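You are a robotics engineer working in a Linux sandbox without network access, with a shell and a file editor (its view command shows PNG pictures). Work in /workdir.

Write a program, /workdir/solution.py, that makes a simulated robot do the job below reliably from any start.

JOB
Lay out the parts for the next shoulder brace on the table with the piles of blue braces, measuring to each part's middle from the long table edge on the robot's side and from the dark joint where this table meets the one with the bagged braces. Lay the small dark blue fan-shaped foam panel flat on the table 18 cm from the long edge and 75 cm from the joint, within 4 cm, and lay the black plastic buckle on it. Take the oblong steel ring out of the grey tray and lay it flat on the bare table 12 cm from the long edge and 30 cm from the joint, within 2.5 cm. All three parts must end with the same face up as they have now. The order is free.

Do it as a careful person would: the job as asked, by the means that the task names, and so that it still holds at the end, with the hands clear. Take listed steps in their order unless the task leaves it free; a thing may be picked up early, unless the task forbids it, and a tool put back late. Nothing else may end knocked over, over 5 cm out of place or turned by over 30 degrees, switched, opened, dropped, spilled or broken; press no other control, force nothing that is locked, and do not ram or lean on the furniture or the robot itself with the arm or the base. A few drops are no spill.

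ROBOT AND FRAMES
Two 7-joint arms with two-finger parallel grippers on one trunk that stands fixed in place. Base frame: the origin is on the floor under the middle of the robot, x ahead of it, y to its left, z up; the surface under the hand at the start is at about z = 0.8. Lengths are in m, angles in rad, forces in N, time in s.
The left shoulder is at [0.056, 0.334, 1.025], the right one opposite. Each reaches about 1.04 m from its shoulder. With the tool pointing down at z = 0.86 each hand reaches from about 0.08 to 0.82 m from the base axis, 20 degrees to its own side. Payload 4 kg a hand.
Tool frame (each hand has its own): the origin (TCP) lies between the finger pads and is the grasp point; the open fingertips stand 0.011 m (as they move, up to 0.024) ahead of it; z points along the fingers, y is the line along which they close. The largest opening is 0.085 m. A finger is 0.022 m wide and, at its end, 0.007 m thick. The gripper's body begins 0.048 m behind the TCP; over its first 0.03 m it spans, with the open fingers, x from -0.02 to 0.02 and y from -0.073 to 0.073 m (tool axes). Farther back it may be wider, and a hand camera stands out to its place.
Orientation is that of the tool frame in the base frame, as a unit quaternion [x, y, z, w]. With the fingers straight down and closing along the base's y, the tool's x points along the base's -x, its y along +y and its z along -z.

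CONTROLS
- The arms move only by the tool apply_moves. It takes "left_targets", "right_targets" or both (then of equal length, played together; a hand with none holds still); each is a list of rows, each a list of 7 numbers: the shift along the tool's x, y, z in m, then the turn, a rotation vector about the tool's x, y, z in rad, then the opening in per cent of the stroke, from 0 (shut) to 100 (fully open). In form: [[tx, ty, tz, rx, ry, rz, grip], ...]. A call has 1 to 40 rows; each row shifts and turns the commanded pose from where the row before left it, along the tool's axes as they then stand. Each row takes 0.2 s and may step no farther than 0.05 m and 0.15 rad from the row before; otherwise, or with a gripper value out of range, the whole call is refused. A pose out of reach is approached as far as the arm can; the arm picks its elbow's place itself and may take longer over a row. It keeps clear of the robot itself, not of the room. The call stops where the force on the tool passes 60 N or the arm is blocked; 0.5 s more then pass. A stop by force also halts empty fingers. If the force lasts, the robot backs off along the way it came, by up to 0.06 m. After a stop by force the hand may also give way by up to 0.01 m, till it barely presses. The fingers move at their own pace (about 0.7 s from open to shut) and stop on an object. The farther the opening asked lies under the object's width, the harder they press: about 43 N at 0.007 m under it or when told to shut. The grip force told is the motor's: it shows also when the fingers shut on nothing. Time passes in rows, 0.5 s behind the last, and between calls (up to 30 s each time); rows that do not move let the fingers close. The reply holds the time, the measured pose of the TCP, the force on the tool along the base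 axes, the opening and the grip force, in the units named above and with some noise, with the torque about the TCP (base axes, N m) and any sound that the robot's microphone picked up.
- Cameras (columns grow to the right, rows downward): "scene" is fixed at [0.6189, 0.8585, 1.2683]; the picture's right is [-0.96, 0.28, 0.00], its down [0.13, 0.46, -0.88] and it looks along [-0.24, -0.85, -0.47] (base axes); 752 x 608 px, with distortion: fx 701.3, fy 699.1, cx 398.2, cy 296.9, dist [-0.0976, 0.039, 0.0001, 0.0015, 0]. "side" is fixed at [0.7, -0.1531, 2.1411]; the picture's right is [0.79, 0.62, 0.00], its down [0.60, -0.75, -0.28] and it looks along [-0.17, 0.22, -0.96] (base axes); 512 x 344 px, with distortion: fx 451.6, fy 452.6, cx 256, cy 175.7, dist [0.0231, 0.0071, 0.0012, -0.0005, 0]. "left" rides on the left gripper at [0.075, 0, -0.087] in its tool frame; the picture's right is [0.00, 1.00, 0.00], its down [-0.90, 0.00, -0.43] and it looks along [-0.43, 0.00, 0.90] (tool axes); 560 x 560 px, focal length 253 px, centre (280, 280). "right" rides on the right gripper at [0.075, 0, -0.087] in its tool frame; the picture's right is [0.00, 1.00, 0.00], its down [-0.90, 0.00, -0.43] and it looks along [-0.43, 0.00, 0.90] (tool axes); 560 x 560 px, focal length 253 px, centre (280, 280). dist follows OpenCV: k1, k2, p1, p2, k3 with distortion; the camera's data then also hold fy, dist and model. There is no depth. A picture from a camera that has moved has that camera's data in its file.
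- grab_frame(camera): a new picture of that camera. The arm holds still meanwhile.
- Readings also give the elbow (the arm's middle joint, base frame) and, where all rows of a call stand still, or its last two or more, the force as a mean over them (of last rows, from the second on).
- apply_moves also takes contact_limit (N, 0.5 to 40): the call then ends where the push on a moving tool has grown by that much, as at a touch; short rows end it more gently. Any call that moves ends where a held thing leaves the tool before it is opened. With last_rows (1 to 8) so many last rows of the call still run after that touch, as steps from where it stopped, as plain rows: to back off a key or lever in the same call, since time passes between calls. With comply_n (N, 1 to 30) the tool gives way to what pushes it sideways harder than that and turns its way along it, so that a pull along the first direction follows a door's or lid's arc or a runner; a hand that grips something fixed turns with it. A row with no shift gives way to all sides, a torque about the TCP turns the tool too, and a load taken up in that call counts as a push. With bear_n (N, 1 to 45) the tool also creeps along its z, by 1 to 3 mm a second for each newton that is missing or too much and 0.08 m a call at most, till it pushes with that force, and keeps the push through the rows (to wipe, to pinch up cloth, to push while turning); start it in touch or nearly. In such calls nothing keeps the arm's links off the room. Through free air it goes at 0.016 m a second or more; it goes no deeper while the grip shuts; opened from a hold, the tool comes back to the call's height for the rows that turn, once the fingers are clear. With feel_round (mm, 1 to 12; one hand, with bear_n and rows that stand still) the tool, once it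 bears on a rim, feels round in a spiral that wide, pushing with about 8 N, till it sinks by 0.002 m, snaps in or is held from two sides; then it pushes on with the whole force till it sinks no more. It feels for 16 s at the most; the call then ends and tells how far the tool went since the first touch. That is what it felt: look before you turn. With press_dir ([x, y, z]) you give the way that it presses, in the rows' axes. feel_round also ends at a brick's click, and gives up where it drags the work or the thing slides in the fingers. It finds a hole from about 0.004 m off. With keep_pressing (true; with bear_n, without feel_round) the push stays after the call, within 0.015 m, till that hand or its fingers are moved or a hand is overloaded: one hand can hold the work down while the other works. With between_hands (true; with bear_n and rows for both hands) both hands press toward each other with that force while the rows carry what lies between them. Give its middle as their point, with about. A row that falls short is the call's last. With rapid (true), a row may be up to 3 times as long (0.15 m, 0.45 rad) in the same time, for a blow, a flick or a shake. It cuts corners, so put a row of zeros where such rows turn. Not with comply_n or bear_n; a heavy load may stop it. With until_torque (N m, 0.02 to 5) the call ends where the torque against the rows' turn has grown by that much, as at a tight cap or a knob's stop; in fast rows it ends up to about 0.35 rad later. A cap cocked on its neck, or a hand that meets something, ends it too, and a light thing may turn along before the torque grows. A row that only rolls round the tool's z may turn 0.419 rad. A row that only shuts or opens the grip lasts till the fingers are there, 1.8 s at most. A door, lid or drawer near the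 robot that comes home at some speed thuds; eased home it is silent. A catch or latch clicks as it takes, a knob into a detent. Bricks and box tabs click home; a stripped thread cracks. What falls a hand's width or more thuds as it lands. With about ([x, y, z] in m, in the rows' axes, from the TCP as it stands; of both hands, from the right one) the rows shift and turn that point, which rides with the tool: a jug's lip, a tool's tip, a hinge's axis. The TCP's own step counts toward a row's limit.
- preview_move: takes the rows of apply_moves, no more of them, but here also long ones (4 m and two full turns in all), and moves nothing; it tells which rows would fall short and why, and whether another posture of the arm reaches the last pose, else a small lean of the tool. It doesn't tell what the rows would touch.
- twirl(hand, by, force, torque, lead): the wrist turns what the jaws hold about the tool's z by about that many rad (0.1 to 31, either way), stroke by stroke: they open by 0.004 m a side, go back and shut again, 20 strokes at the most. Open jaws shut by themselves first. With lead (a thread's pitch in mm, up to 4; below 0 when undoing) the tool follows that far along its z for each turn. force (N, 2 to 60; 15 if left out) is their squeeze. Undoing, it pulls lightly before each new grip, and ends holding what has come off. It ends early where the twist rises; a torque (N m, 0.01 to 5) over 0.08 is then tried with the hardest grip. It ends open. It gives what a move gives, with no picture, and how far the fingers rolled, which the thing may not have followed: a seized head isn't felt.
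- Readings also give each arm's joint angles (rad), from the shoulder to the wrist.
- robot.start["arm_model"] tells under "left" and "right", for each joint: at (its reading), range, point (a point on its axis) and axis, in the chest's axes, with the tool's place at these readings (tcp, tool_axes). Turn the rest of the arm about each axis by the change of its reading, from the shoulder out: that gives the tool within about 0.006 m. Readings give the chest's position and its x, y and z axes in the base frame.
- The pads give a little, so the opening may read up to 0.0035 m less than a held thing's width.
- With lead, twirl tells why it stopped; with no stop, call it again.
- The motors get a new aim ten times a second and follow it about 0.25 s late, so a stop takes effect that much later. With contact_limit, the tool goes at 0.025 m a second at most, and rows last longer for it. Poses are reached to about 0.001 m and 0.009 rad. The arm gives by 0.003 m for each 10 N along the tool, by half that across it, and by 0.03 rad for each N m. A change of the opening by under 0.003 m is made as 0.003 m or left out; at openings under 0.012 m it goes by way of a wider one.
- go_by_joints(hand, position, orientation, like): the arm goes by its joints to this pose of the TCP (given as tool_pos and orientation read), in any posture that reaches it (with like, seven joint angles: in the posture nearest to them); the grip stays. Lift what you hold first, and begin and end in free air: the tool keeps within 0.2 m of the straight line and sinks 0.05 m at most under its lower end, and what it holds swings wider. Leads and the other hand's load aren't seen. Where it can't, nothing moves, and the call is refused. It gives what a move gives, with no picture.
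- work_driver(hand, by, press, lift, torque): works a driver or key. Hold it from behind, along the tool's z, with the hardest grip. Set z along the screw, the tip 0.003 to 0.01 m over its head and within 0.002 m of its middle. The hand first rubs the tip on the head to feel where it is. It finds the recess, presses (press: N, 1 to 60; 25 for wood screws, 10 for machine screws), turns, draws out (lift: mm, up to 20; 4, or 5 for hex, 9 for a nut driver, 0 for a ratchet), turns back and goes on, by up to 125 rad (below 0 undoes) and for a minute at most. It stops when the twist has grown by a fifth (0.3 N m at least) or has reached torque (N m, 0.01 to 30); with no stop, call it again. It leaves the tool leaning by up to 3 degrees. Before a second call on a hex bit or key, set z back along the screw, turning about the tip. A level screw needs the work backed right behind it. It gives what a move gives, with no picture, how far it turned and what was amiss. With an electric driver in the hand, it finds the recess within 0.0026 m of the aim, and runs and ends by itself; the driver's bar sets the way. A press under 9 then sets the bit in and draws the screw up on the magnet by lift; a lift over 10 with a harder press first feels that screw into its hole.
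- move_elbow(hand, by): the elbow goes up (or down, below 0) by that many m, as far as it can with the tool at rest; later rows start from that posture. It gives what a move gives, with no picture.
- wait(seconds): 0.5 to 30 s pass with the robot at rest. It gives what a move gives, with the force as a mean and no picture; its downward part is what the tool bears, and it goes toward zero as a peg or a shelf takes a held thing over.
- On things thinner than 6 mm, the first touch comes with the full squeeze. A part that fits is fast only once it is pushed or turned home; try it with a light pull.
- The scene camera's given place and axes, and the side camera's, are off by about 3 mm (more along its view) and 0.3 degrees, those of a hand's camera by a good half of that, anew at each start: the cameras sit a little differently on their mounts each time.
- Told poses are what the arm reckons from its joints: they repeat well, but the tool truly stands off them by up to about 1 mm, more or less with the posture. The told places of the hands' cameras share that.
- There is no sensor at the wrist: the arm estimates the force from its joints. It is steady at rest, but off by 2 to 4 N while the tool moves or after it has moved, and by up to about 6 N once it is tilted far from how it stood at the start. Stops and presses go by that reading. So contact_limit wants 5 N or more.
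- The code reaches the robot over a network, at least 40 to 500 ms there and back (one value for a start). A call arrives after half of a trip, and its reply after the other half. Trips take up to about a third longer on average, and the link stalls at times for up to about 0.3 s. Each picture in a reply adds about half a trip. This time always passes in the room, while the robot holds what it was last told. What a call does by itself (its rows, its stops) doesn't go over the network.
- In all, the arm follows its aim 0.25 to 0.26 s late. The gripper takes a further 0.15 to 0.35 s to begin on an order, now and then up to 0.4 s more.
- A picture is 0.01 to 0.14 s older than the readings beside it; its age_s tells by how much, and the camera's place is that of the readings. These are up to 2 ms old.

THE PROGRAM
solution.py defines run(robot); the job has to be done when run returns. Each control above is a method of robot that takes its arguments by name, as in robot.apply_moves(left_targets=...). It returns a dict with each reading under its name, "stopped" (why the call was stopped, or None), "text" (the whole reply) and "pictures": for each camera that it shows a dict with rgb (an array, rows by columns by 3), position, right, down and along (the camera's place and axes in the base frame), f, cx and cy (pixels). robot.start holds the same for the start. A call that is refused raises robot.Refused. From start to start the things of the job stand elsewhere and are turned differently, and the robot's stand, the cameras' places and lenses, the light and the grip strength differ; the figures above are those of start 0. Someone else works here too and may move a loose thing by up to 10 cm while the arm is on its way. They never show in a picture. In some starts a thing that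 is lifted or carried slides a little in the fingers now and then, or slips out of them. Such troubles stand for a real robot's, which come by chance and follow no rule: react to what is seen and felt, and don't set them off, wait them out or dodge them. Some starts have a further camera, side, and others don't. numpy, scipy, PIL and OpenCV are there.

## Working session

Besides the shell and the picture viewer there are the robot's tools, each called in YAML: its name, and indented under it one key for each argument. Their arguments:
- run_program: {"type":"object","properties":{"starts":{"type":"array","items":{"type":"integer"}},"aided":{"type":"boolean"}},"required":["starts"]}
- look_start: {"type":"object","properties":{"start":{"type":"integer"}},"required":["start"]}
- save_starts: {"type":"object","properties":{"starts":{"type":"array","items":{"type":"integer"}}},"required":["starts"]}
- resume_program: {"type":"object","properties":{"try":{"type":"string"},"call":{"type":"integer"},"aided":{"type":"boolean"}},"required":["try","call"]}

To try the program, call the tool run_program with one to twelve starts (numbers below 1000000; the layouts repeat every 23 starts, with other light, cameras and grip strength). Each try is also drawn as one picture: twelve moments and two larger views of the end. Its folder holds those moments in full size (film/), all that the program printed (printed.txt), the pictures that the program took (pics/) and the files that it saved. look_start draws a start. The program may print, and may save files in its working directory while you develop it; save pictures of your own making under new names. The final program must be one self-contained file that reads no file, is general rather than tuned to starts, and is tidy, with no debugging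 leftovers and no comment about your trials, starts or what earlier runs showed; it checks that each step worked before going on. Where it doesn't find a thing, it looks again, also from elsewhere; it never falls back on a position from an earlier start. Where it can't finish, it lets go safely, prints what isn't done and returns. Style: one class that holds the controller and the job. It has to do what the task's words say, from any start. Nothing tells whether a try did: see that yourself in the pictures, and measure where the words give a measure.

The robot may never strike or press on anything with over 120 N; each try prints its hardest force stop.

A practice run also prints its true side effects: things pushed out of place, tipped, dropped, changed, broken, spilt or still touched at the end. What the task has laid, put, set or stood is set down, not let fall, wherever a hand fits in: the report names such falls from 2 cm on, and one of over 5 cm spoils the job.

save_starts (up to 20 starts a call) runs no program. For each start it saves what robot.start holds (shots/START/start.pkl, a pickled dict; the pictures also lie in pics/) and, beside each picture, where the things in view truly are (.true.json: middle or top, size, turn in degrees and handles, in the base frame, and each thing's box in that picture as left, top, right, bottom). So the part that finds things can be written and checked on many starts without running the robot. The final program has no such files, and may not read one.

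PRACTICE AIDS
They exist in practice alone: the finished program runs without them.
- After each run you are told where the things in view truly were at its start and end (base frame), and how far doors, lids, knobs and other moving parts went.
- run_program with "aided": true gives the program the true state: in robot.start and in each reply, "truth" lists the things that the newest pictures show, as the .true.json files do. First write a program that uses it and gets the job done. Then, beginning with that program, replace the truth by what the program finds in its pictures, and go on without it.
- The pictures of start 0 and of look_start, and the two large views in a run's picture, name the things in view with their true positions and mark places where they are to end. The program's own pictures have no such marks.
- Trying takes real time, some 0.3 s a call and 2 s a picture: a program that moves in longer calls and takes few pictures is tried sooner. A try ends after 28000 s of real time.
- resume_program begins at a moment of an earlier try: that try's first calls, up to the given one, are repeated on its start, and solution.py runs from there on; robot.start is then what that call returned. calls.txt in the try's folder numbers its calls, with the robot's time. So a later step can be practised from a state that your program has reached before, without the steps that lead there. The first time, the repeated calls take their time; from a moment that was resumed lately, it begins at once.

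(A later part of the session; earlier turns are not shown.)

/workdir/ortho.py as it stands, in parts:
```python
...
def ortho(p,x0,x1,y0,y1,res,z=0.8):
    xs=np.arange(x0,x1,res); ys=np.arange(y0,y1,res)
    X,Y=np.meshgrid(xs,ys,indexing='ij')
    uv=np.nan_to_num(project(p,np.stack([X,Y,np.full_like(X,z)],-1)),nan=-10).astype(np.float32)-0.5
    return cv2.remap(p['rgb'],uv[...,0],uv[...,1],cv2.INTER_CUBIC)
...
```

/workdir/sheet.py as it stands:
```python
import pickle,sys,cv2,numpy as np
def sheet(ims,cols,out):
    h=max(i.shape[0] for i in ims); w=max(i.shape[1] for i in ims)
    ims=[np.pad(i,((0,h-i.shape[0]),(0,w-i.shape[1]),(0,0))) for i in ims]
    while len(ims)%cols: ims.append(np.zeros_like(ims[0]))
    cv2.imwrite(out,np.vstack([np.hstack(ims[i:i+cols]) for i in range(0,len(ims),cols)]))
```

View /workdir/v/a.png

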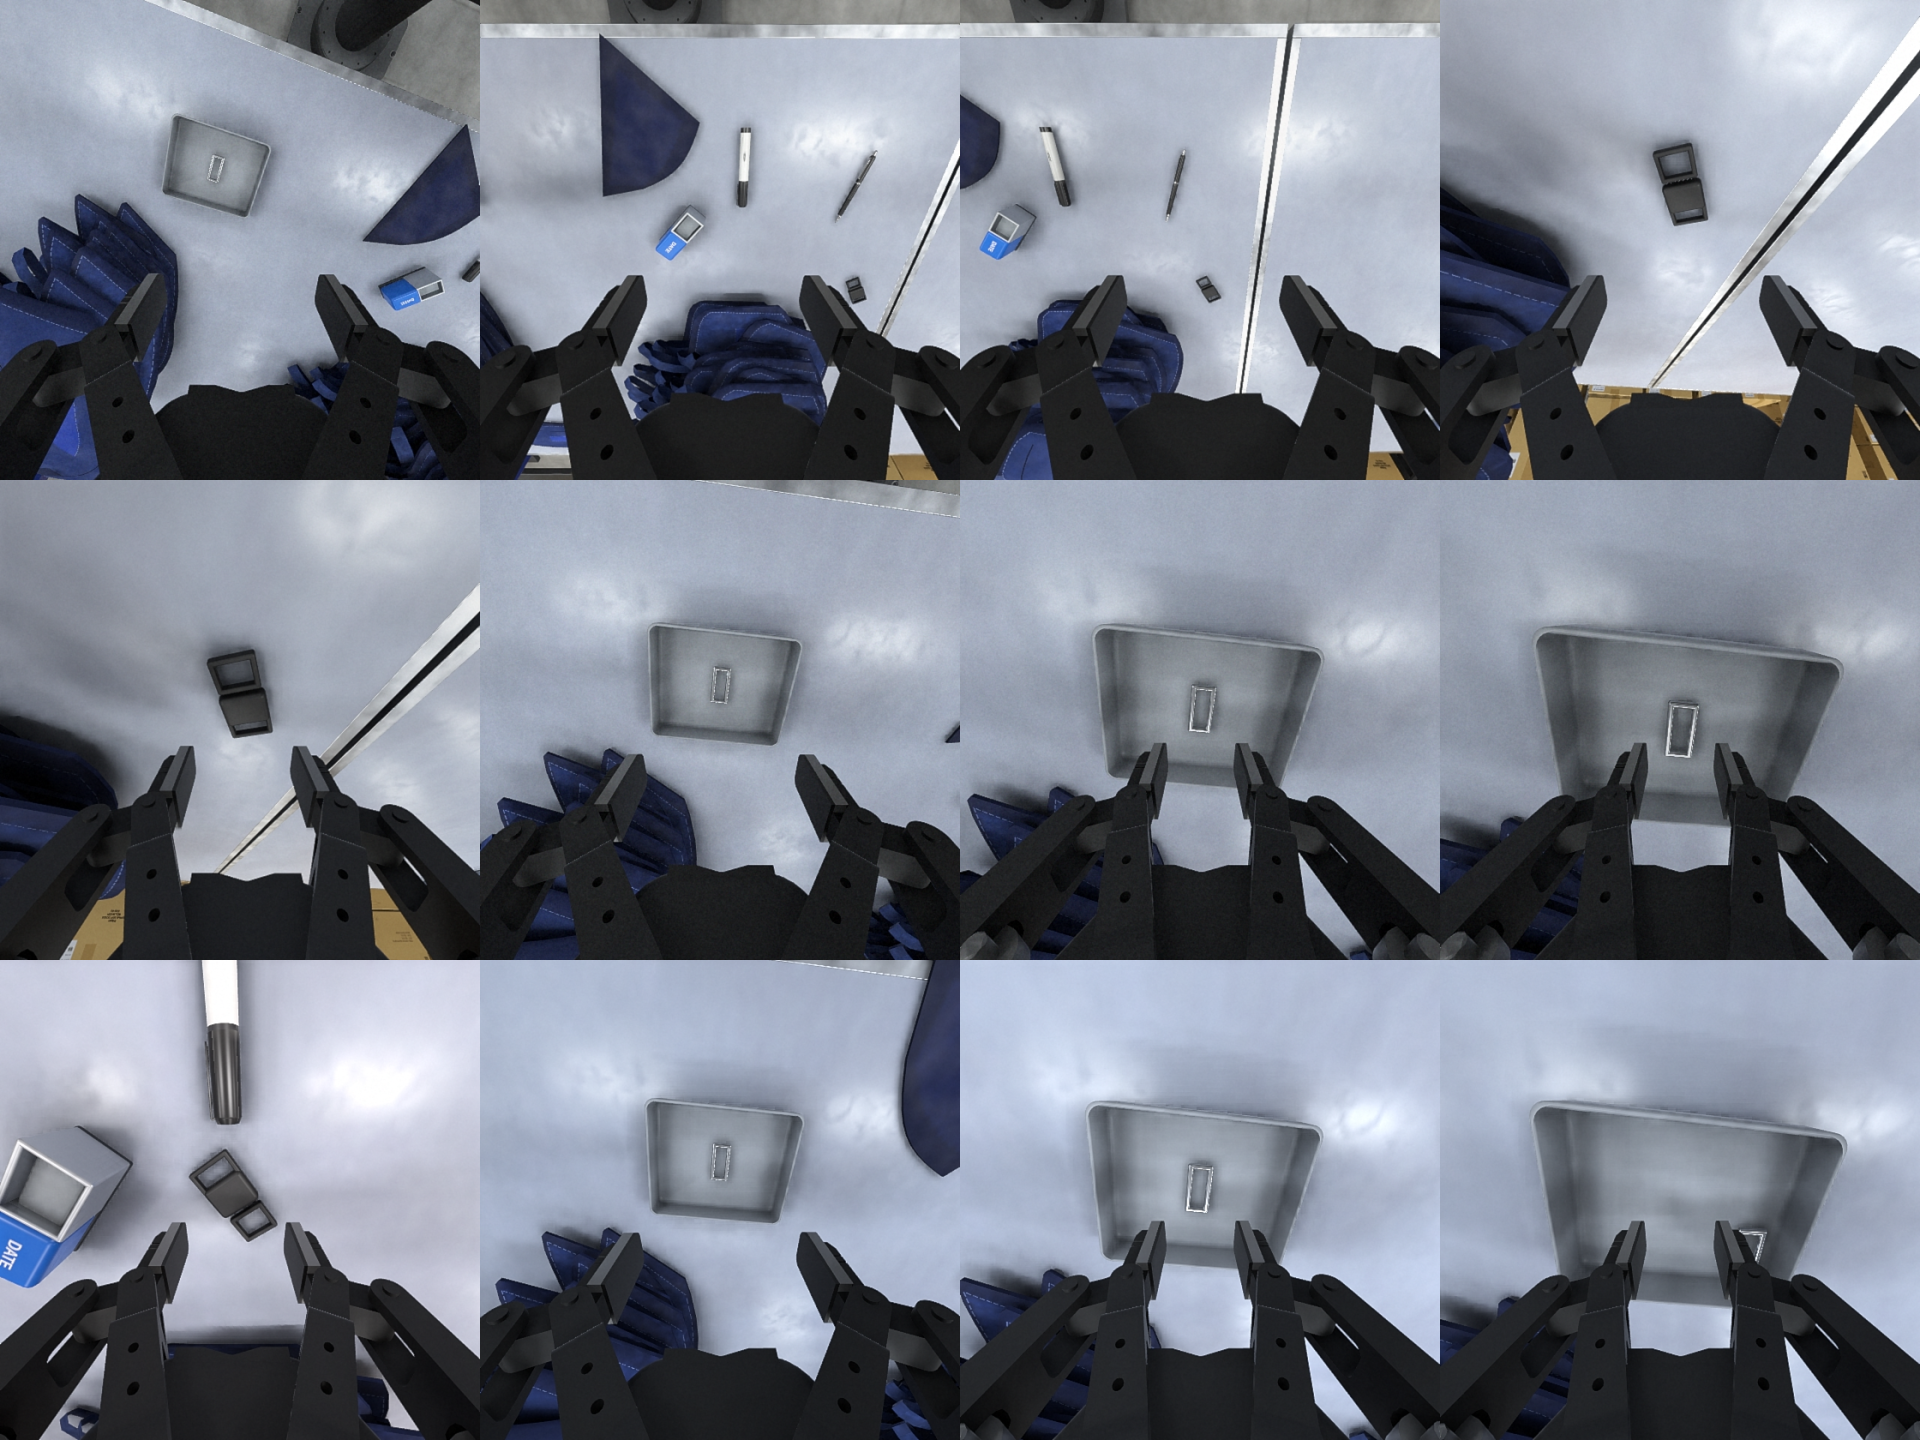

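```bash
cd /workdir; python3 - <<'E'
import pickle,cv2
from sheet import *
from ortho import *
ims=[]
for s in (0,1,2,3,5,7,8,11):
    L=pickle.load(open(f'runs/007_start{s}/log.pkl','rb'))
    for e in L[:8]:
        n={'survey':None,'buckle':'buckle','ring':'strap ring'}[e['tag']]
        if n is None: n='strap ring' if e['hand']=='right' else 'buckle'
        t=[a for a in e['truth'] if a['name']==n]
        if not t: ims.append(np.zeros((200,200,3),np.uint8)); continue
        c=t[0]['centre']
        im=ortho(e['pic'],c[0]-.05,c[0]+.05,c[1]-.05,c[1]+.05,0.0005,c[2]+0.002)[:200,:200,::-1].copy()
        im[100,98:103]=(0,0,255); im[98:103,100]=(0,0,255)
        ims.append(im)
sheet(ims,8,'v/a.png')
ims=[]
for s in (0,1,2,3,5,7,8,11):
    L=pickle.load(open(f'runs/007_start{s}/log.pkl','rb'))
    d=pickle.load(open(f'shots/{s}/start.pkl','rb'))
    ex=0.4 if s in(8,11) else .35
    row=[]
    for p in [d['pictures']['left'],L[2]['pic']]:
        row.append(ortho(p,ex-.04,ex+.04,0.0,0.8,0.001)[:80,:800,::-1])
    ims+=row
sheet(ims,2,'v/b.png')
E
```

```text
(no output)
```

View /workdir/v/a.png

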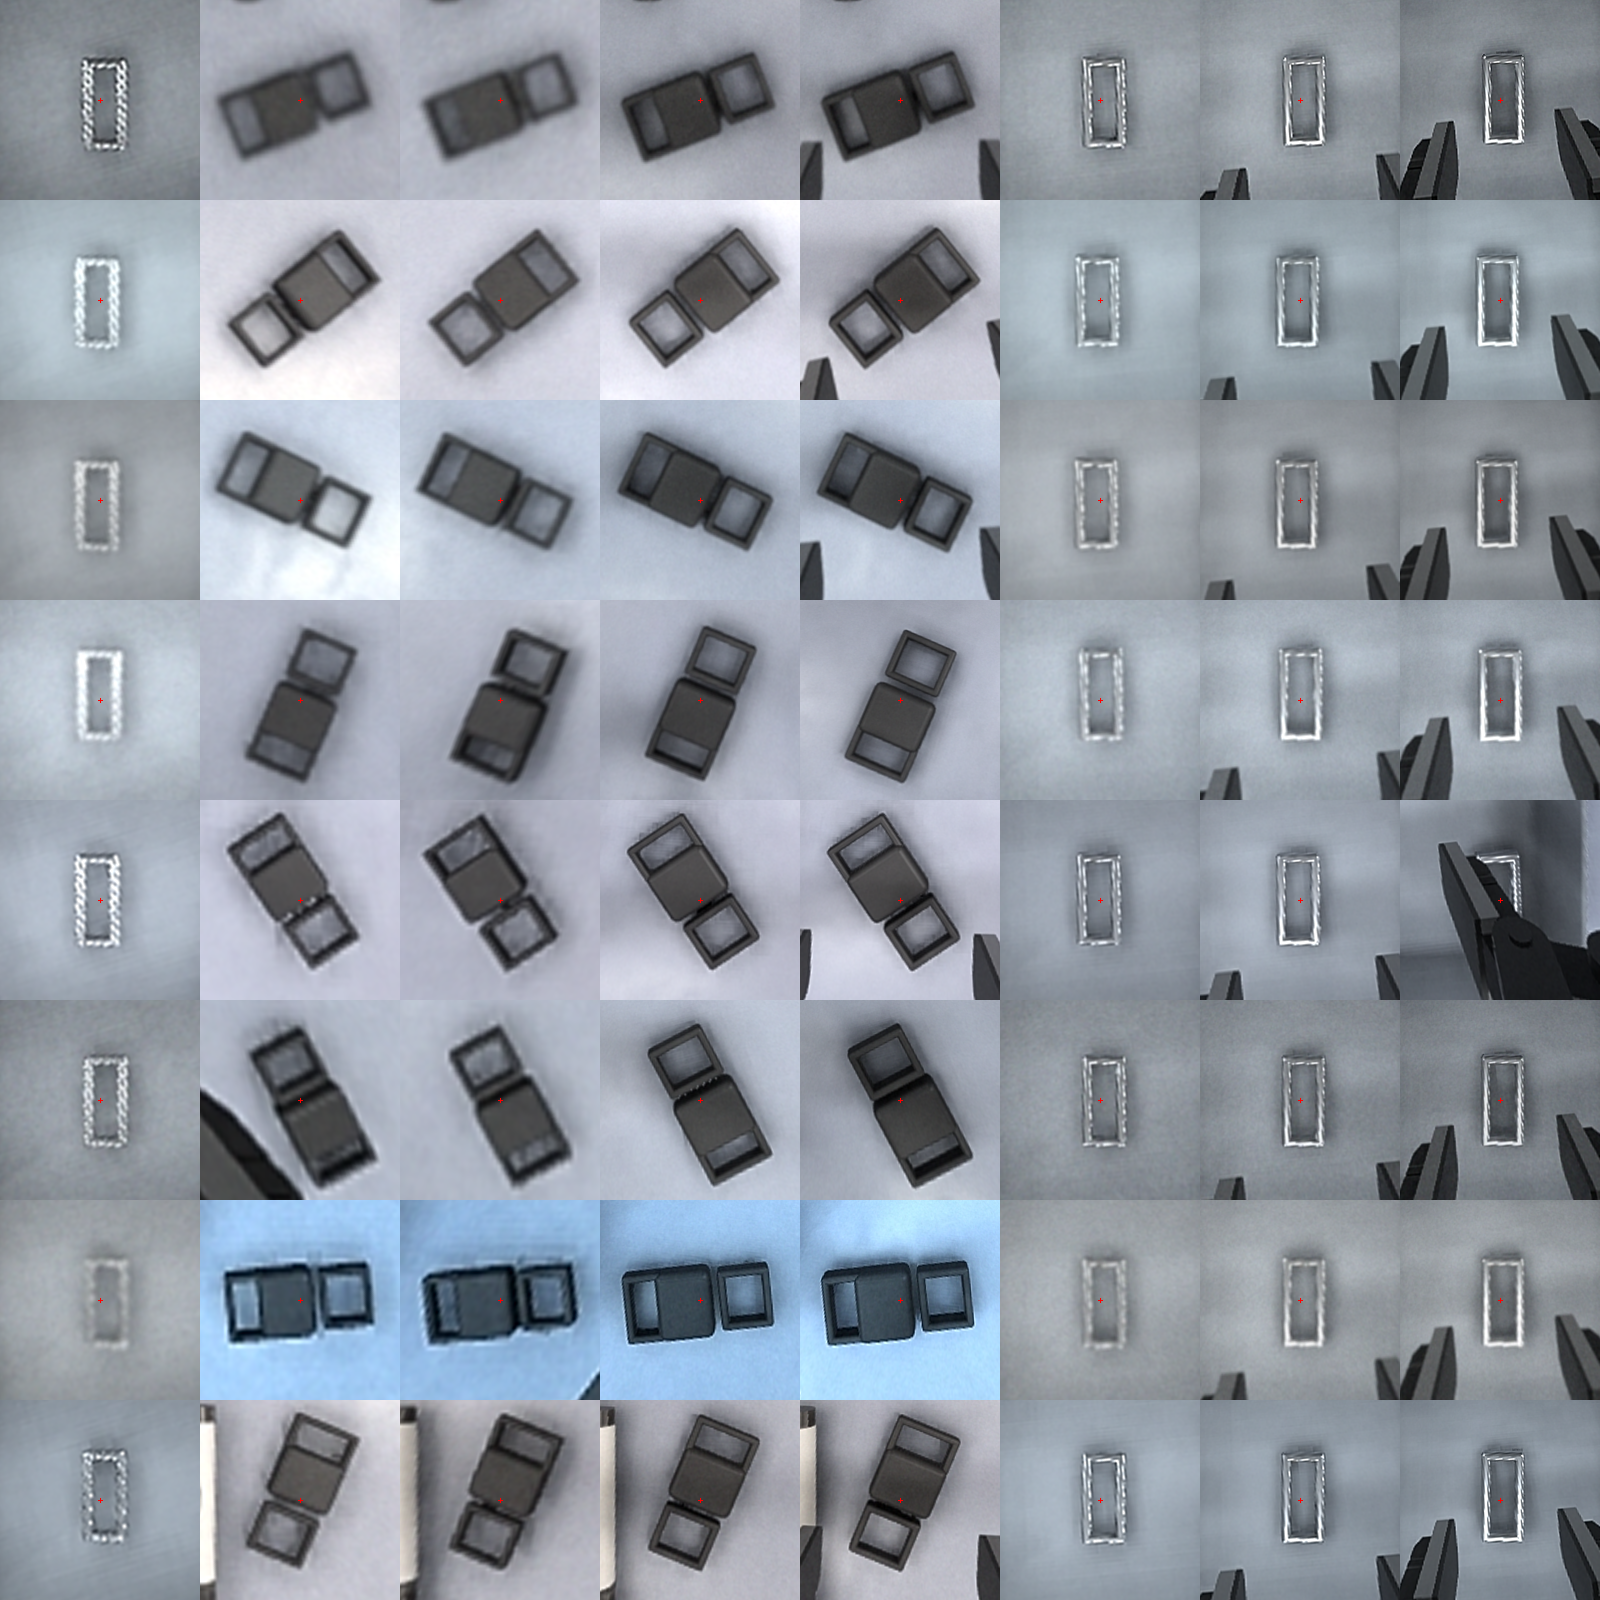

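View /workdir/v/b.png

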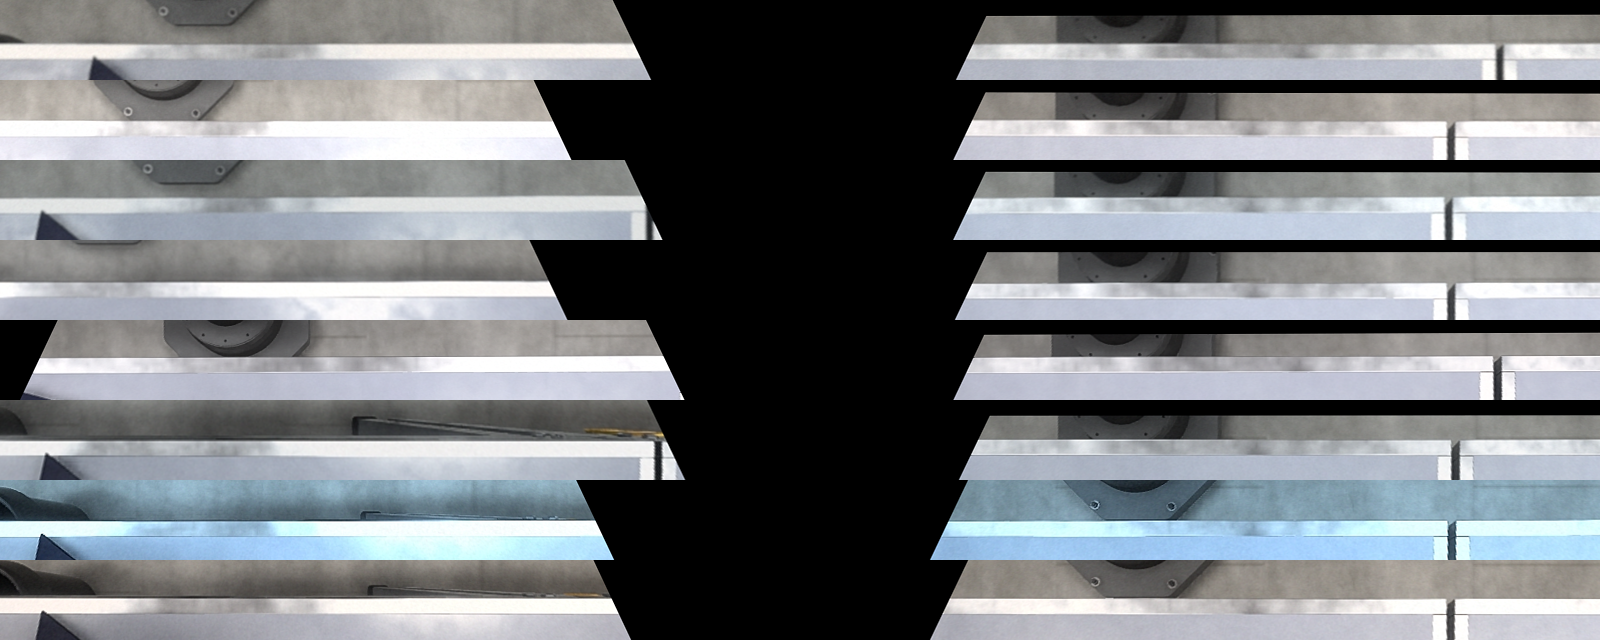

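```bash
cd /workdir; cat > head.py <<'E'
"""Lays out the foam panel, the buckle and the steel ring for the next shoulder brace.

Everything is found in the hand cameras' pictures, rectified onto the table top.
The floppy panel is slid to its place under two fingertips, so that it stays flat and
face up. The buckle and the ring are gripped from above and set down by touch.

A tool pose is [x, y, z, heading, tilt]: heading is the way the hand camera looks, and
tilt leans the fingers that way. A part's place is [x, y, yaw].
"""
import cv2
import numpy as np
from scipy import ndimage
from scipy.spatial.transform import Rotation

HANDS = ("left", "right")

# The job: distance from the long edge, distance from the joint, and the miss that is accepted.
PANEL_GOAL, PANEL_MISS = (0.18, 0.75), 0.012
RING_GOAL, RING_MISS = (0.12, 0.30), 0.010
BUCKLE_MISS = 0.03

# The things: length, width and height.
SIZE = {"buckle": (0.072, 0.034, 0.011), "ring": (0.046, 0.022, 0.005), "tray": (0.16, 0.13, 0.035)}
TRAY_FLOOR = 0.004
PANEL_AREA, PANEL_THICKNESS = 0.026, 0.008
TRIM = 0.02  # the shiny strip along the table's edges

# Their looks from above, as boxes (from, to, half width, shade) painted in this order.
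PATTERN = {
    "buckle": [(-0.036, 0.011, 0.017, 1), (0.011, 0.036, 0.015, 1),
               (-0.031, -0.020, 0.012, 0.4), (0.017, 0.032, 0.010, 0.4)],
    "ring": [(-0.0228, 0.0228, 0.0108, 1), (-0.0185, 0.0185, 0.0065, 0)],
    "tray": [(-0.0815, 0.0815, 0.0665, 1), (-0.0755, 0.0755, 0.0605, 0)],
}
SEARCH_CELL = {"buckle": 0.002, "ring": 0.001, "tray": 0.002}
MIN_MATCH = {"buckle": 0.7, "ring": 0.5, "tray": 0.45}

# The map of the table, and the heights that it tells apart: slim things, the tray, bulky things, piles.
MAP_LOW, MAP_HIGH, MAP_CELL = np.array([0.2, -0.8]), np.array([1.1, 1.0]), 0.002
LEVELS = np.array([0.022, 0.038, 0.056, 0.32])

STROKE = 0.085
E
cat > vis.py <<'E'

    # ------------------------------------------------------------------ pictures

    def rectify(self, picture, low, high, cell, height):
        """The picture seen from straight above on a level plane, and where the hand doesn't hide it."""
        xs, ys = (np.arange(a, b, cell, dtype=np.float32) for a, b in zip(low, high))
        eye = np.asarray(picture["position"], float)
        drop = self.table_z + height - eye[2]
        u, v, depth = (np.float32(axis[0]) * (xs[:, None] - np.float32(eye[0]))
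                       + np.float32(axis[1]) * (ys[None, :] - np.float32(eye[1])) + np.float32(axis[2] * drop)
                       for axis in (picture["right"], picture["down"], picture["along"]))
        u, v = u / np.maximum(depth, 1e-3), v / np.maximum(depth, 1e-3)
        col, row = u * picture["f"] + picture["cx"] - 0.5, v * picture["f"] + picture["cy"] - 0.5
        rgb = picture["rgb"].astype(np.float32)
        shrink = cell * picture["f"] / abs(drop)
        if shrink > 1.2:
            rgb = cv2.GaussianBlur(rgb, (0, 0), 0.4 * shrink)
        between_fingers = (np.abs(u) < picture["opening"] / 0.28) & (v < 0.6)
        seen = ((depth > 0.02) & (depth < 3 * abs(drop)) & ((v < 0.065) | between_fingers)
                & (col > 1) & (col < rgb.shape[1] - 2) & (row > 1))
        top = cv2.remap(rgb, col.astype(np.float32), row.astype(np.float32), cv2.INTER_LINEAR,
                        borderMode=cv2.BORDER_REPLICATE)
        return top + 4, seen

    @staticmethod
    def grid(low, high, cell):
        xs, ys = (np.arange(a, b, cell, dtype=np.float32) for a, b in zip(low, high))
        return np.stack(np.meshgrid(xs, ys, indexing="ij"), -1)

    def table_coordinates(self, xy):
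        """Distances from the long edge and from the joint."""
        return (xy - self.corner) @ self.table_axes.T

    def table_point(self, from_edge, from_joint):
        return self.corner + np.array([from_edge, from_joint]) @ self.table_axes

    def shades(self, picture, low, high, cell, height):
        """Lightness and blueness from above, both relative to the bare table, and where they are seen."""
        if "table" not in picture:
            foot = np.asarray(picture["position"][:2])
            top, seen = self.rectify(picture, foot - 0.35, foot + 0.35, 0.005, 0.0)
            colours = top[seen & (self.table_coordinates(self.grid(foot - 0.35, foot + 0.35, 0.005))[..., 0] > TRIM)]
            light = colours.sum(1)
            picture["table"] = np.median(colours[light > 0.6 * np.percentile(light, 95)], axis=0)
        top, seen = self.rectify(picture, low, high, cell, height)
        top /= picture["table"]
        return top.mean(2), np.log(top[..., 2] / top[..., 0]), seen

    @staticmethod
    def window(picture, height_over_table):
        """The part of the map that a picture shows sharply enough to find things in."""
        foot, radius = np.asarray(picture["position"][:2]), 0.1 + height_over_table
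        return np.maximum(foot - radius, MAP_LOW), np.minimum(foot + radius, MAP_HIGH)

    @staticmethod
    def disc(diameter, cell):
        size = int(round(diameter / cell)) | 1
        return cv2.getStructuringElement(cv2.MORPH_ELLIPSE, (size, size))

    def find_table(self, picture):
        """Sets the table's frame from the long edge and the joint; tells whether both were seen."""
        cell = 0.001
        foot = np.asarray(picture["position"][:2])
        low, high = foot - [0.25, 0.4], foot + [0.3, 0.4]
        top, seen = self.rectify(picture, low, high, cell, 0.0)
        light = cv2.GaussianBlur(top.mean(2), (0, 0), 1.0) / np.median(top.mean(2)[seen])
        light[~seen] = np.nan

        def median_along(image, slope):
            rows, cols = np.indices(image.shape)
            moved = rows + np.round(slope * (cols - image.shape[1] / 2)).astype(int)
            lines = image[np.clip(moved, 0, len(image) - 1), cols][:, ::5]
            lines[np.isfinite(lines).sum(1) < 0.2 / (5 * cell)] = 0
            return np.nanmedian(lines, axis=1)

        # The edge is the farthest long step from dark to light: from the floor onto the table's trim.
        step = np.roll(light, -2, 0) - np.roll(light, 2, 0)
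        slopes = np.arange(-0.12, 0.121, 0.004)
        steps = np.array([median_along(step, slope) for slope in slopes])
        strong = np.flatnonzero(steps.max(0) > max(0.12, 0.4 * steps.max()))
        if not len(strong):
            return False
        first = max(strong[-1] - 8, 0)
        near = steps[:, first:strong[-1] + 1]
        weight = np.maximum(near - 0.9 * near.max(), 0)
        slope = weight.sum(1) @ slopes / weight.sum()
        row = first + weight.sum(0) @ np.arange(near.shape[1]) / weight.sum()
        on_edge = low + cell * np.array([row, light.shape[1] / 2])
        inward = np.array([1, -slope]) / np.hypot(1, slope)
        along = np.array([-inward[1], inward[0]])

        # The joint is a long dark line square to it, light on both sides.
        groove = np.minimum(np.roll(light, 9, 1), np.roll(light, -9, 1)) - light
        groove[:int(row + TRIM / cell)] = np.nan
        grooves = median_along(groove.T, -slope)
        if grooves.max() < 0.3:
            return False
        weight = np.maximum(grooves - 0.7 * grooves.max(), 0) * (np.abs(np.arange(len(grooves)) - grooves.argmax()) < 10)
        on_joint = low + cell * np.array([light.shape[0] / 2, weight @ np.arange(len(grooves)) / weight.sum()])
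        self.corner = on_edge + along * ((on_joint - on_edge) @ along)
        self.table_axes = np.array([inward, -np.sign(self.corner @ along) * along])
        return True

    def panel_mask(self, picture, low, high):
        light, blue, seen = self.shades(picture, low, high, MAP_CELL, 0.7 * PANEL_THICKNESS)
        blue = cv2.GaussianBlur(blue, (0, 0), 1.0)
        over_table = self.table_coordinates(self.grid(low, high, MAP_CELL))[..., 0] > 0.004
        dark = seen & (light < 0.5)
        navy = dark & (blue > 0.12)
        return navy, dark & (over_table | navy), seen

    def find_panel(self, picture):
        """The panel's outline: a wholly seen, convex, dark blue patch of the right area."""
        low, high = self.window(picture, picture["position"][2] - self.table_z)
        navy, dark, seen = self.panel_mask(picture, low, high)
        dark = cv2.morphologyEx(dark.astype(np.uint8), cv2.MORPH_OPEN, self.disc(0.006, MAP_CELL))
        cores = cv2.morphologyEx(navy.astype(np.uint8), cv2.MORPH_OPEN, self.disc(0.014, MAP_CELL))
        cores = cv2.morphologyEx(cores, cv2.MORPH_CLOSE, self.disc(0.05, MAP_CELL))
        patches = dark & cv2.dilate(cores, self.disc(0.03, MAP_CELL))
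        hidden = ~cv2.erode(seen.astype(np.uint8), self.disc(0.006, MAP_CELL), borderValue=0).astype(bool)
        for contour in cv2.findContours(patches, cv2.RETR_EXTERNAL, cv2.CHAIN_APPROX_NONE)[0]:
            hull = cv2.convexHull(contour)
            area = cv2.contourArea(hull)
            if (0.8 < area * MAP_CELL ** 2 / PANEL_AREA < 1.2 and cv2.contourArea(contour) > 0.9 * area
                    and not hidden[contour[:, 0, 1], contour[:, 0, 0]].any()):
                return low + MAP_CELL * hull[:, 0, ::-1]
        return None

    def feature(self, name, picture, low, high, cell, height):
        """What sets this thing off from its ground: blackness, thin bright lines or sharp edges."""
        light, blue, seen = self.shades(picture, low, high, cell, height)
        if name == "buckle":
            value = np.clip((0.62 - light) / 0.2, 0, 1) * np.clip((0.25 - blue) / 0.25, 0, 1)
        elif name == "ring":
            level = np.log(light + 0.1)
            value = np.tanh((cv2.GaussianBlur(level, (0, 0), 0.001 / cell)
                             - cv2.GaussianBlur(level, (0, 0), 0.004 / cell)) / 0.1)
        else:
            value = np.tanh(self.sharpness(light, cell) / 0.08)
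        return value * seen * (self.table_coordinates(self.grid(low, high, cell))[..., 0] > 0), seen

    @staticmethod
    def sharpness(light, cell):
        """Relative change of lightness over 4 mm."""
        level = cv2.GaussianBlur(np.log(light + 0.1), (0, 0), 0.0012 / cell)
        return np.hypot(*np.gradient(level)) * 0.004 / cell

    @staticmethod
    def best_match(name, value, cell, yaws):
        """(score, row, column, yaw) of the best normalised correlation with the thing's pattern."""
        length, width = SIZE[name][0] / 2 + 0.006, SIZE[name][1] / 2 + 0.006
        half = int(np.hypot(length, width) / cell) + 1
        x, y = (np.indices((2 * half + 1, 2 * half + 1), np.float32) - half) * cell
        best = (0.0, 0, 0, 0.0)
        for yaw in yaws:
            a, b = x * np.cos(yaw) + y * np.sin(yaw), np.abs(y * np.cos(yaw) - x * np.sin(yaw))
            pattern = np.zeros_like(x)
            for start, end, side, shade in PATTERN[name]:
                inside = np.clip(np.minimum(np.minimum(a - start, end - a), side - b) / max(cell, 0.002) + 0.5, 0, 1)
                pattern = pattern + inside * (shade - pattern)
            area = ((np.abs(a) < length) & (b < width)) / 1.0
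            area /= area.sum()
            pattern = (pattern - (pattern * area).sum()) * area
            pattern /= np.sqrt((pattern ** 2 / area.max()).sum())
            product, mean, square = (cv2.filter2D(image, -1, kernel.astype(np.float32), borderType=cv2.BORDER_CONSTANT)
                                     for image, kernel in ((value, pattern), (value, area), (value ** 2, area)))
            score = product / np.sqrt(np.maximum(square - mean ** 2, 0) + 0.1 ** 2)
            row, col = np.unravel_index(score.argmax(), score.shape)
            best = max(best, (float(score[row, col]), row, col, yaw))
        return best

    def find_thing(self, name, picture, low, high, ground=None):
        """The place of the buckle, the ring or the tray within a window of the picture, or None."""
        rise = {"buckle": 0.006, "ring": 0.003, "tray": SIZE["tray"][2]}[name]
        cell = SEARCH_CELL[name]
        value, _ = self.feature(name, picture, low, high, cell, rise + (ground or 0.0))
        turn = 2 * np.pi if name == "buckle" else np.pi
        _, row, col, yaw = self.best_match(name, value.astype(np.float32), cell, np.arange(0, turn, np.pi / 20))
        xy = low + cell * np.array([row, col])
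        if ground is None:
            ground = 0.0 if name == "tray" else self.ground_at(xy)
        cell, margin = cell / 2, 0.7 * SIZE[name][0] + 0.01
        value, seen = self.feature(name, picture, xy - margin, xy + margin, cell, rise + ground)
        score, row, col, yaw = self.best_match(name, value.astype(np.float32), cell, yaw + np.arange(-5, 6) * 0.022)
        place = np.array([*(xy - margin + cell * np.array([row, col])), yaw])
        rim = np.round((self.outline(name, place) - (xy - margin)) / cell).astype(int).clip(0, min(seen.shape) - 1)
        self.last_score = score, seen[rim[:, 0], rim[:, 1]].mean(), place
        return place if score > MIN_MATCH[name] and seen[rim[:, 0], rim[:, 1]].mean() > 0.8 else None

    @staticmethod
    def turned(points, angle):
        """Points in the plane, turned about the origin."""
        cos, sin = np.cos(angle), np.sin(angle)
        return np.stack([cos * points[..., 0] - sin * points[..., 1], sin * points[..., 0] + cos * points[..., 1]], -1)

    def outline(self, name, place):
        """Points round the rim of a thing."""
        corners = np.array([[1, 1], [-1, 1], [-1, -1], [1, -1], [1, 1]]) * SIZE[name][:2] / 2
        rim = np.concatenate([np.linspace(a, b, 6, endpoint=False) for a, b in zip(corners, corners[1:])])
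        return place[:2] + self.turned(rim, place[2])
E
cat > evalvis.py <<'E'
import pickle, json, glob, sys, time, numpy as np, cv2
src=open('head.py').read()+"\nclass J:\n    table_z=0.8\n    def ground_at(self,xy): return self.g(xy)\n"+open('vis.py').read()
exec(src)
def views():
    for f in sorted(glob.glob('runs/007_*/log.pkl')):
        s=int(f.split('start')[1].split('/')[0])
        for i,e in enumerate(pickle.load(open(f,'rb'))[:8]):
            p=e['pic']; p['opening']=e['width']; yield s,f'{i}{e["tag"]}',p,{a['name']:a for a in e['truth']}
    for s in range(26):
        d=pickle.load(open(f'shots/{s}/start.pkl','rb'))
        for c in('left','right'):
            p=d['pictures'][c]; p['opening']=.085
            yield s,'start'+c,p,{a['name']:a for a in json.load(open(f'shots/{s}/pics/000_{c}.true.json'))['things']}
def frame(s):
    T={}
    for f in glob.glob(f'shots/{s%23}/pics/*.true.json'):
        for t in json.load(open(f))['things']: T[t['name']]=t
    c=T['empty grey tray']['centre']; return np.array([c[0]-0.2,c[1]+0.98]),T
if __name__=='__main__':
  what=sys.argv[1]
  for s,tag,p,T in views():
    j=J(); corner,T0=frame(s); j.corner=corner; j.table_axes=np.array([[1.,0],[0,-1]])
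    tr=np.array(T0['empty grey tray']['centre'][:2]); j.g=lambda xy:0.004*(np.abs(xy-tr)<[.065,.08]).all()
    t=time.time()
    if what=='table':
        if tag not in('2survey','1survey','startleft'): continue
        ok=j.find_table(p)
        if ok or tag=='2survey': print(s,tag,ok,np.round((j.corner-corner)*1000,1),np.round(j.table_axes[0],4),round(time.time()-t,2))
    elif what=='panel':
        o=j.find_panel(p)
        if o is not None:
            m=cv2.moments(o.astype(np.float32)); c=np.array([m['m10'],m['m01']])/m['m00']; a=T0['foam panel']
            print(s,tag,round(m['m00'],4),np.round(J.turned(c-a['centre'][:2],-np.radians(a['yaw']))*1000,1),end=' | ')
    else:
        n={'buckle':'buckle','ring':'strap ring','tray':'empty grey tray'}[what]
        lo,hi=j.window(p,p['position'][2]-0.8)
        r=j.find_thing(what,p,lo,hi); sc,vis,pl=j.last_score
        a=T.get(n,T0[n]); e=(pl[:2]-a['centre'][:2])*1000; dy=(np.degrees(pl[2])-a['yaw']+(90 if what=='tray' else 0)+90)%180-90
        print(s,tag,'TRUE ' if np.hypot(*e)<12 else 'false',round(sc,2),round(vis,2),np.round(e,1),round(dy,1),round(time.time()-t,2))
E
python3 evalvis.py table; python3 evalvis.py panel
```

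```text
0 2survey True [ 3.6 -0.5] [ 1.e+00 -4.e-04] 0.39
1 2survey True [0.7 0.9] [ 1.     -0.0028] 0.41
11 2survey True [-1.5  0. ] [ 1.e+00 -7.e-04] 0.43
2 2survey True [-3.3 -1.7] [1.     0.0021] 0.38
3 2survey True [2.4 0.8] [1.     0.0016] 0.39
5 2survey True [-4.2 -2.7] [1.     0.0029] 0.44
7 2survey True [-0.7  4.6] [ 1.e+00 -4.e-04] 0.45
8 2survey True [0.3 1.4] [1.     0.0017] 0.43
2 startleft True [-4.7 -1.2] [1.    0.004] 0.48
5 startleft True [-4.5 -3.1] [1.     0.0032] 0.46
12 startleft True [1.9 1. ] [ 1.     -0.0025] 0.47
14 startleft True [ 0.9 -5.6] [ 1.     -0.0013] 0.48
15 startleft True [ 3.1 -4.5] [ 1. -0.] 0.43
18 startleft True [-0.3  0.6] [1.e+00 8.e-04] 0.46
25 startleft True [ 2.  -9.7] [ 1.     -0.0013] 0.44
0 1survey 0.0243 [15.8 -8.6] | 1 0survey 0.0249 [16.  -7.4] | 1 1survey 0.025 [13.6 -7.2] | 11 1survey 0.0248 [ 9.8 -8.1] | 2 1survey 0.0246 [10.4 -9.3] | 3 0survey 0.0251 [14.1 -3.8] | 3 1survey 0.0244 [17.2 -9.7] | 5 1survey 0.0253 [ 16.7 -10.2] | 7 1survey 0.0252 [12.7 -6. ] | 8 1survey 0.0251 [13.2 -8.5] | 2 startleft 0.0245 [ 9.4 -7.9] | 3 startleft 0.0242 [16.6 -7.4] | 4 startleft 0.0243 [11.1 -6.2] | 4 startright 0.0247 [ 14.2 -13.7] | 5 startright 0.0248 [13.7 -9.1] | 10 startright 0.0243 [12.9 -3.5] | 12 startleft 0.0245 [17. -7.] | 16 startright 0.0245 [11.1 -8.9] | 17 startleft 0.0245 [11.1 -6. ] | 17 startright 0.0249 [ 12.  -10.3] | 18 startleft 0.0253 [12.5 -9.3] | 18 startright 0.0249 [13.1 -5.2] | 19 startleft 0.024 [12.7 -1.2] | 21 startleft 0.0256 [10.9 -9.6] | 21 startright 0.0245 [ 12.  -11.3] | 
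```

```bash
cd /workdir; for w in buckle ring tray; do python3 evalvis.py $w > v/$w.txt; echo $w; grep -c TRUE v/$w.txt; grep TRUE v/$w.txt | sort -k4 -n | head -9; echo; grep false v/$w.txt | sort -k4 -n | tail -4; done; grep -h "4buckle" v/buckle.txt; grep -h "6ring" v/ring.txt v/tray.txt
```

```text
buckle
51
3 startright TRUE  0.67 0.62 [-3.4  0.4] -6.5 1.05
8 1survey TRUE  0.67 1.0 [ 1.6 -1.3] 0.5 1.19
24 startleft TRUE  0.68 1.0 [-2.4  4.1] -0.5 0.68
3 0survey TRUE  0.68 0.83 [-2.4  1.6] -4.0 1.01
8 startleft TRUE  0.68 1.0 [ 4.6 -0.8] 0.5 0.67
1 startleft TRUE  0.77 1.0 [-0.4  1.2] -0.5 1.06
2 1survey TRUE  0.78 1.0 [-4.4 -3.4] 0.3 1.03
8 4buckle TRUE  0.79 1.0 [ 2.5 -1.7] 0.5 0.68
1 1survey TRUE  0.8 1.0 [-0.4  1.7] -0.5 1.21

21 startright false 0.61 1.0 [-145.4 -661.1] -50.3 0.68
25 startright false 0.61 1.0 [  62.6 -778.4] -66.7 0.7
7 1survey false 0.63 1.0 [ 153.6 -436.9] 71.0 1.16
15 startleft false 0.64 0.67 [-19.4  -7. ] 0.0 0.75
ring
36
0 6ring TRUE  0.51 1.0 [2.3 2.3] 0.0 0.68
10 startright TRUE  0.52 1.0 [-5.7 -0.2] 0.0 1.44
11 6ring TRUE  0.53 1.0 [0.5 1.4] 0.0 0.71
5 startright TRUE  0.53 1.0 [ 1.3 -1.5] 0.0 1.46
16 startright TRUE  0.54 0.71 [-0.7  2.4] 0.0 1.08
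0 5ring TRUE  0.56 1.0 [2.8 2.2] 0.0 1.21
21 startright TRUE  0.56 1.0 [0.3 1.1] 0.0 1.04
11 0survey TRUE  0.57 1.0 [-0.7  2.3] 0.0 1.76
7 6ring TRUE  0.59 1.0 [2.3 1.8] 0.0 0.6

3 1survey false 0.62 1.0 [103.3 494.9] 47.5 1.55
7 1survey false 0.62 1.0 [129.8 472.3] 47.5 1.54
1 1survey false 0.63 1.0 [129.8 468.9] 47.5 1.75
2 1survey false 0.63 1.0 [124.8 469.3] 48.8 1.52
tray
5
1 5ring TRUE  0.34 0.96 [-1.  -1.7] 0.0 0.35
5 5ring TRUE  0.36 1.0 [-2.  -0.7] 0.0 0.34
3 5ring TRUE  0.38 1.0 [-4.  -0.2] 0.0 0.33
1 0survey TRUE  0.39 1.0 [ 0. -1.] 0.0 0.46
3 0survey TRUE  0.43 1.0 [-4.  1.] 0.0 0.43

17 startleft false 0.55 1.0 [-106.  863.] -90.0 0.43
18 startleft false 0.55 1.0 [-105.   868.5] -90.0 0.4
2 startleft false 0.55 1.0 [-108.   865.9] -90.0 0.39
7 startleft false 0.57 1.0 [-109.   871.9] -90.0 0.39
0 4buckle TRUE  0.89 1.0 [ 2.5 -1.1] 0.8 0.74
1 4buckle TRUE  0.86 1.0 [-1.4  1.5] -0.5 0.48
11 4buckle TRUE  0.9 1.0 [-4.2  1.4] -0.2 0.7
2 4buckle TRUE  0.89 1.0 [-3.4 -2.6] 0.3 0.56
3 4buckle TRUE  0.89 1.0 [2.8 0.9] 0.8 0.59
5 4buckle TRUE  0.86 1.0 [-4.2 -2.7] -0.5 0.66
7 4buckle TRUE  0.82 1.0 [4.5 5. ] 0.3 0.64
8 4buckle TRUE  0.79 1.0 [ 2.5 -1.7] 0.5 0.68
0 6ring TRUE  0.51 1.0 [2.3 2.3] 0.0 0.68
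1 6ring TRUE  0.62 1.0 [ 2.3 -1. ] 0.0 0.71
11 6ring TRUE  0.53 1.0 [0.5 1.4] 0.0 0.71
2 6ring TRUE  0.64 1.0 [ 3.3 -1.4] 0.0 0.59
3 6ring TRUE  0.68 1.0 [-1.2  0.3] 0.0 0.57
5 6ring TRUE  0.63 1.0 [ 1.3 -0.9] 0.0 0.6
7 6ring TRUE  0.59 1.0 [2.3 1.8] 0.0 0.6
8 6ring TRUE  0.67 1.0 [2.4 1.9] 0.0 0.6
0 6ring false 0.31 0.54 [ 57.  112.5] 7.7 0.32
1 6ring false 0.31 0.5 [74.  98.7] -81.0 0.31
11 6ring false 0.29 0.54 [ 56.7 109.6] 9.0 0.31
2 6ring false 0.31 0.54 [ 58.  108.3] 7.7 0.3
3 6ring false 0.3 0.54 [ 58.  110.5] 6.5 0.29
5 6ring false 0.3 0.54 [ 56.  110.3] 9.0 0.3
7 6ring false 0.31 0.54 [ 58.  110.5] 7.7 0.3
8 6ring false 0.3 0.54 [ 57.6 111.1] 7.7 0.29
```

```bash
cd /workdir; python3 - <<'E'
from evalvis import *
from sheet import *
ims=[]
for s,tag,p,T in views():
    if tag not in('0survey','5ring') or s not in (0,1,5,8): continue
    j=J(); corner,T0=frame(s); j.corner=corner; j.table_axes=np.array([[1.,0],[0,-1]])
    c=np.array(T0['empty grey tray']['centre'][:2])
    l,b,seen=j.shades(p,c-[.1,.115],c+[.1,.115],0.001,0.035)
    g=lambda a:cv2.cvtColor(np.clip(a*255,0,255).astype(np.uint8),cv2.COLOR_GRAY2BGR)
    ims+=[g(l*0.7*seen),g(cv2.GaussianBlur(b,(0,0),1.5)*3+0.6),g(j.sharpness(l,0.001)*3)]
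sheet(ims,6,'v/a.png')
E
```

```text
(no output)
```

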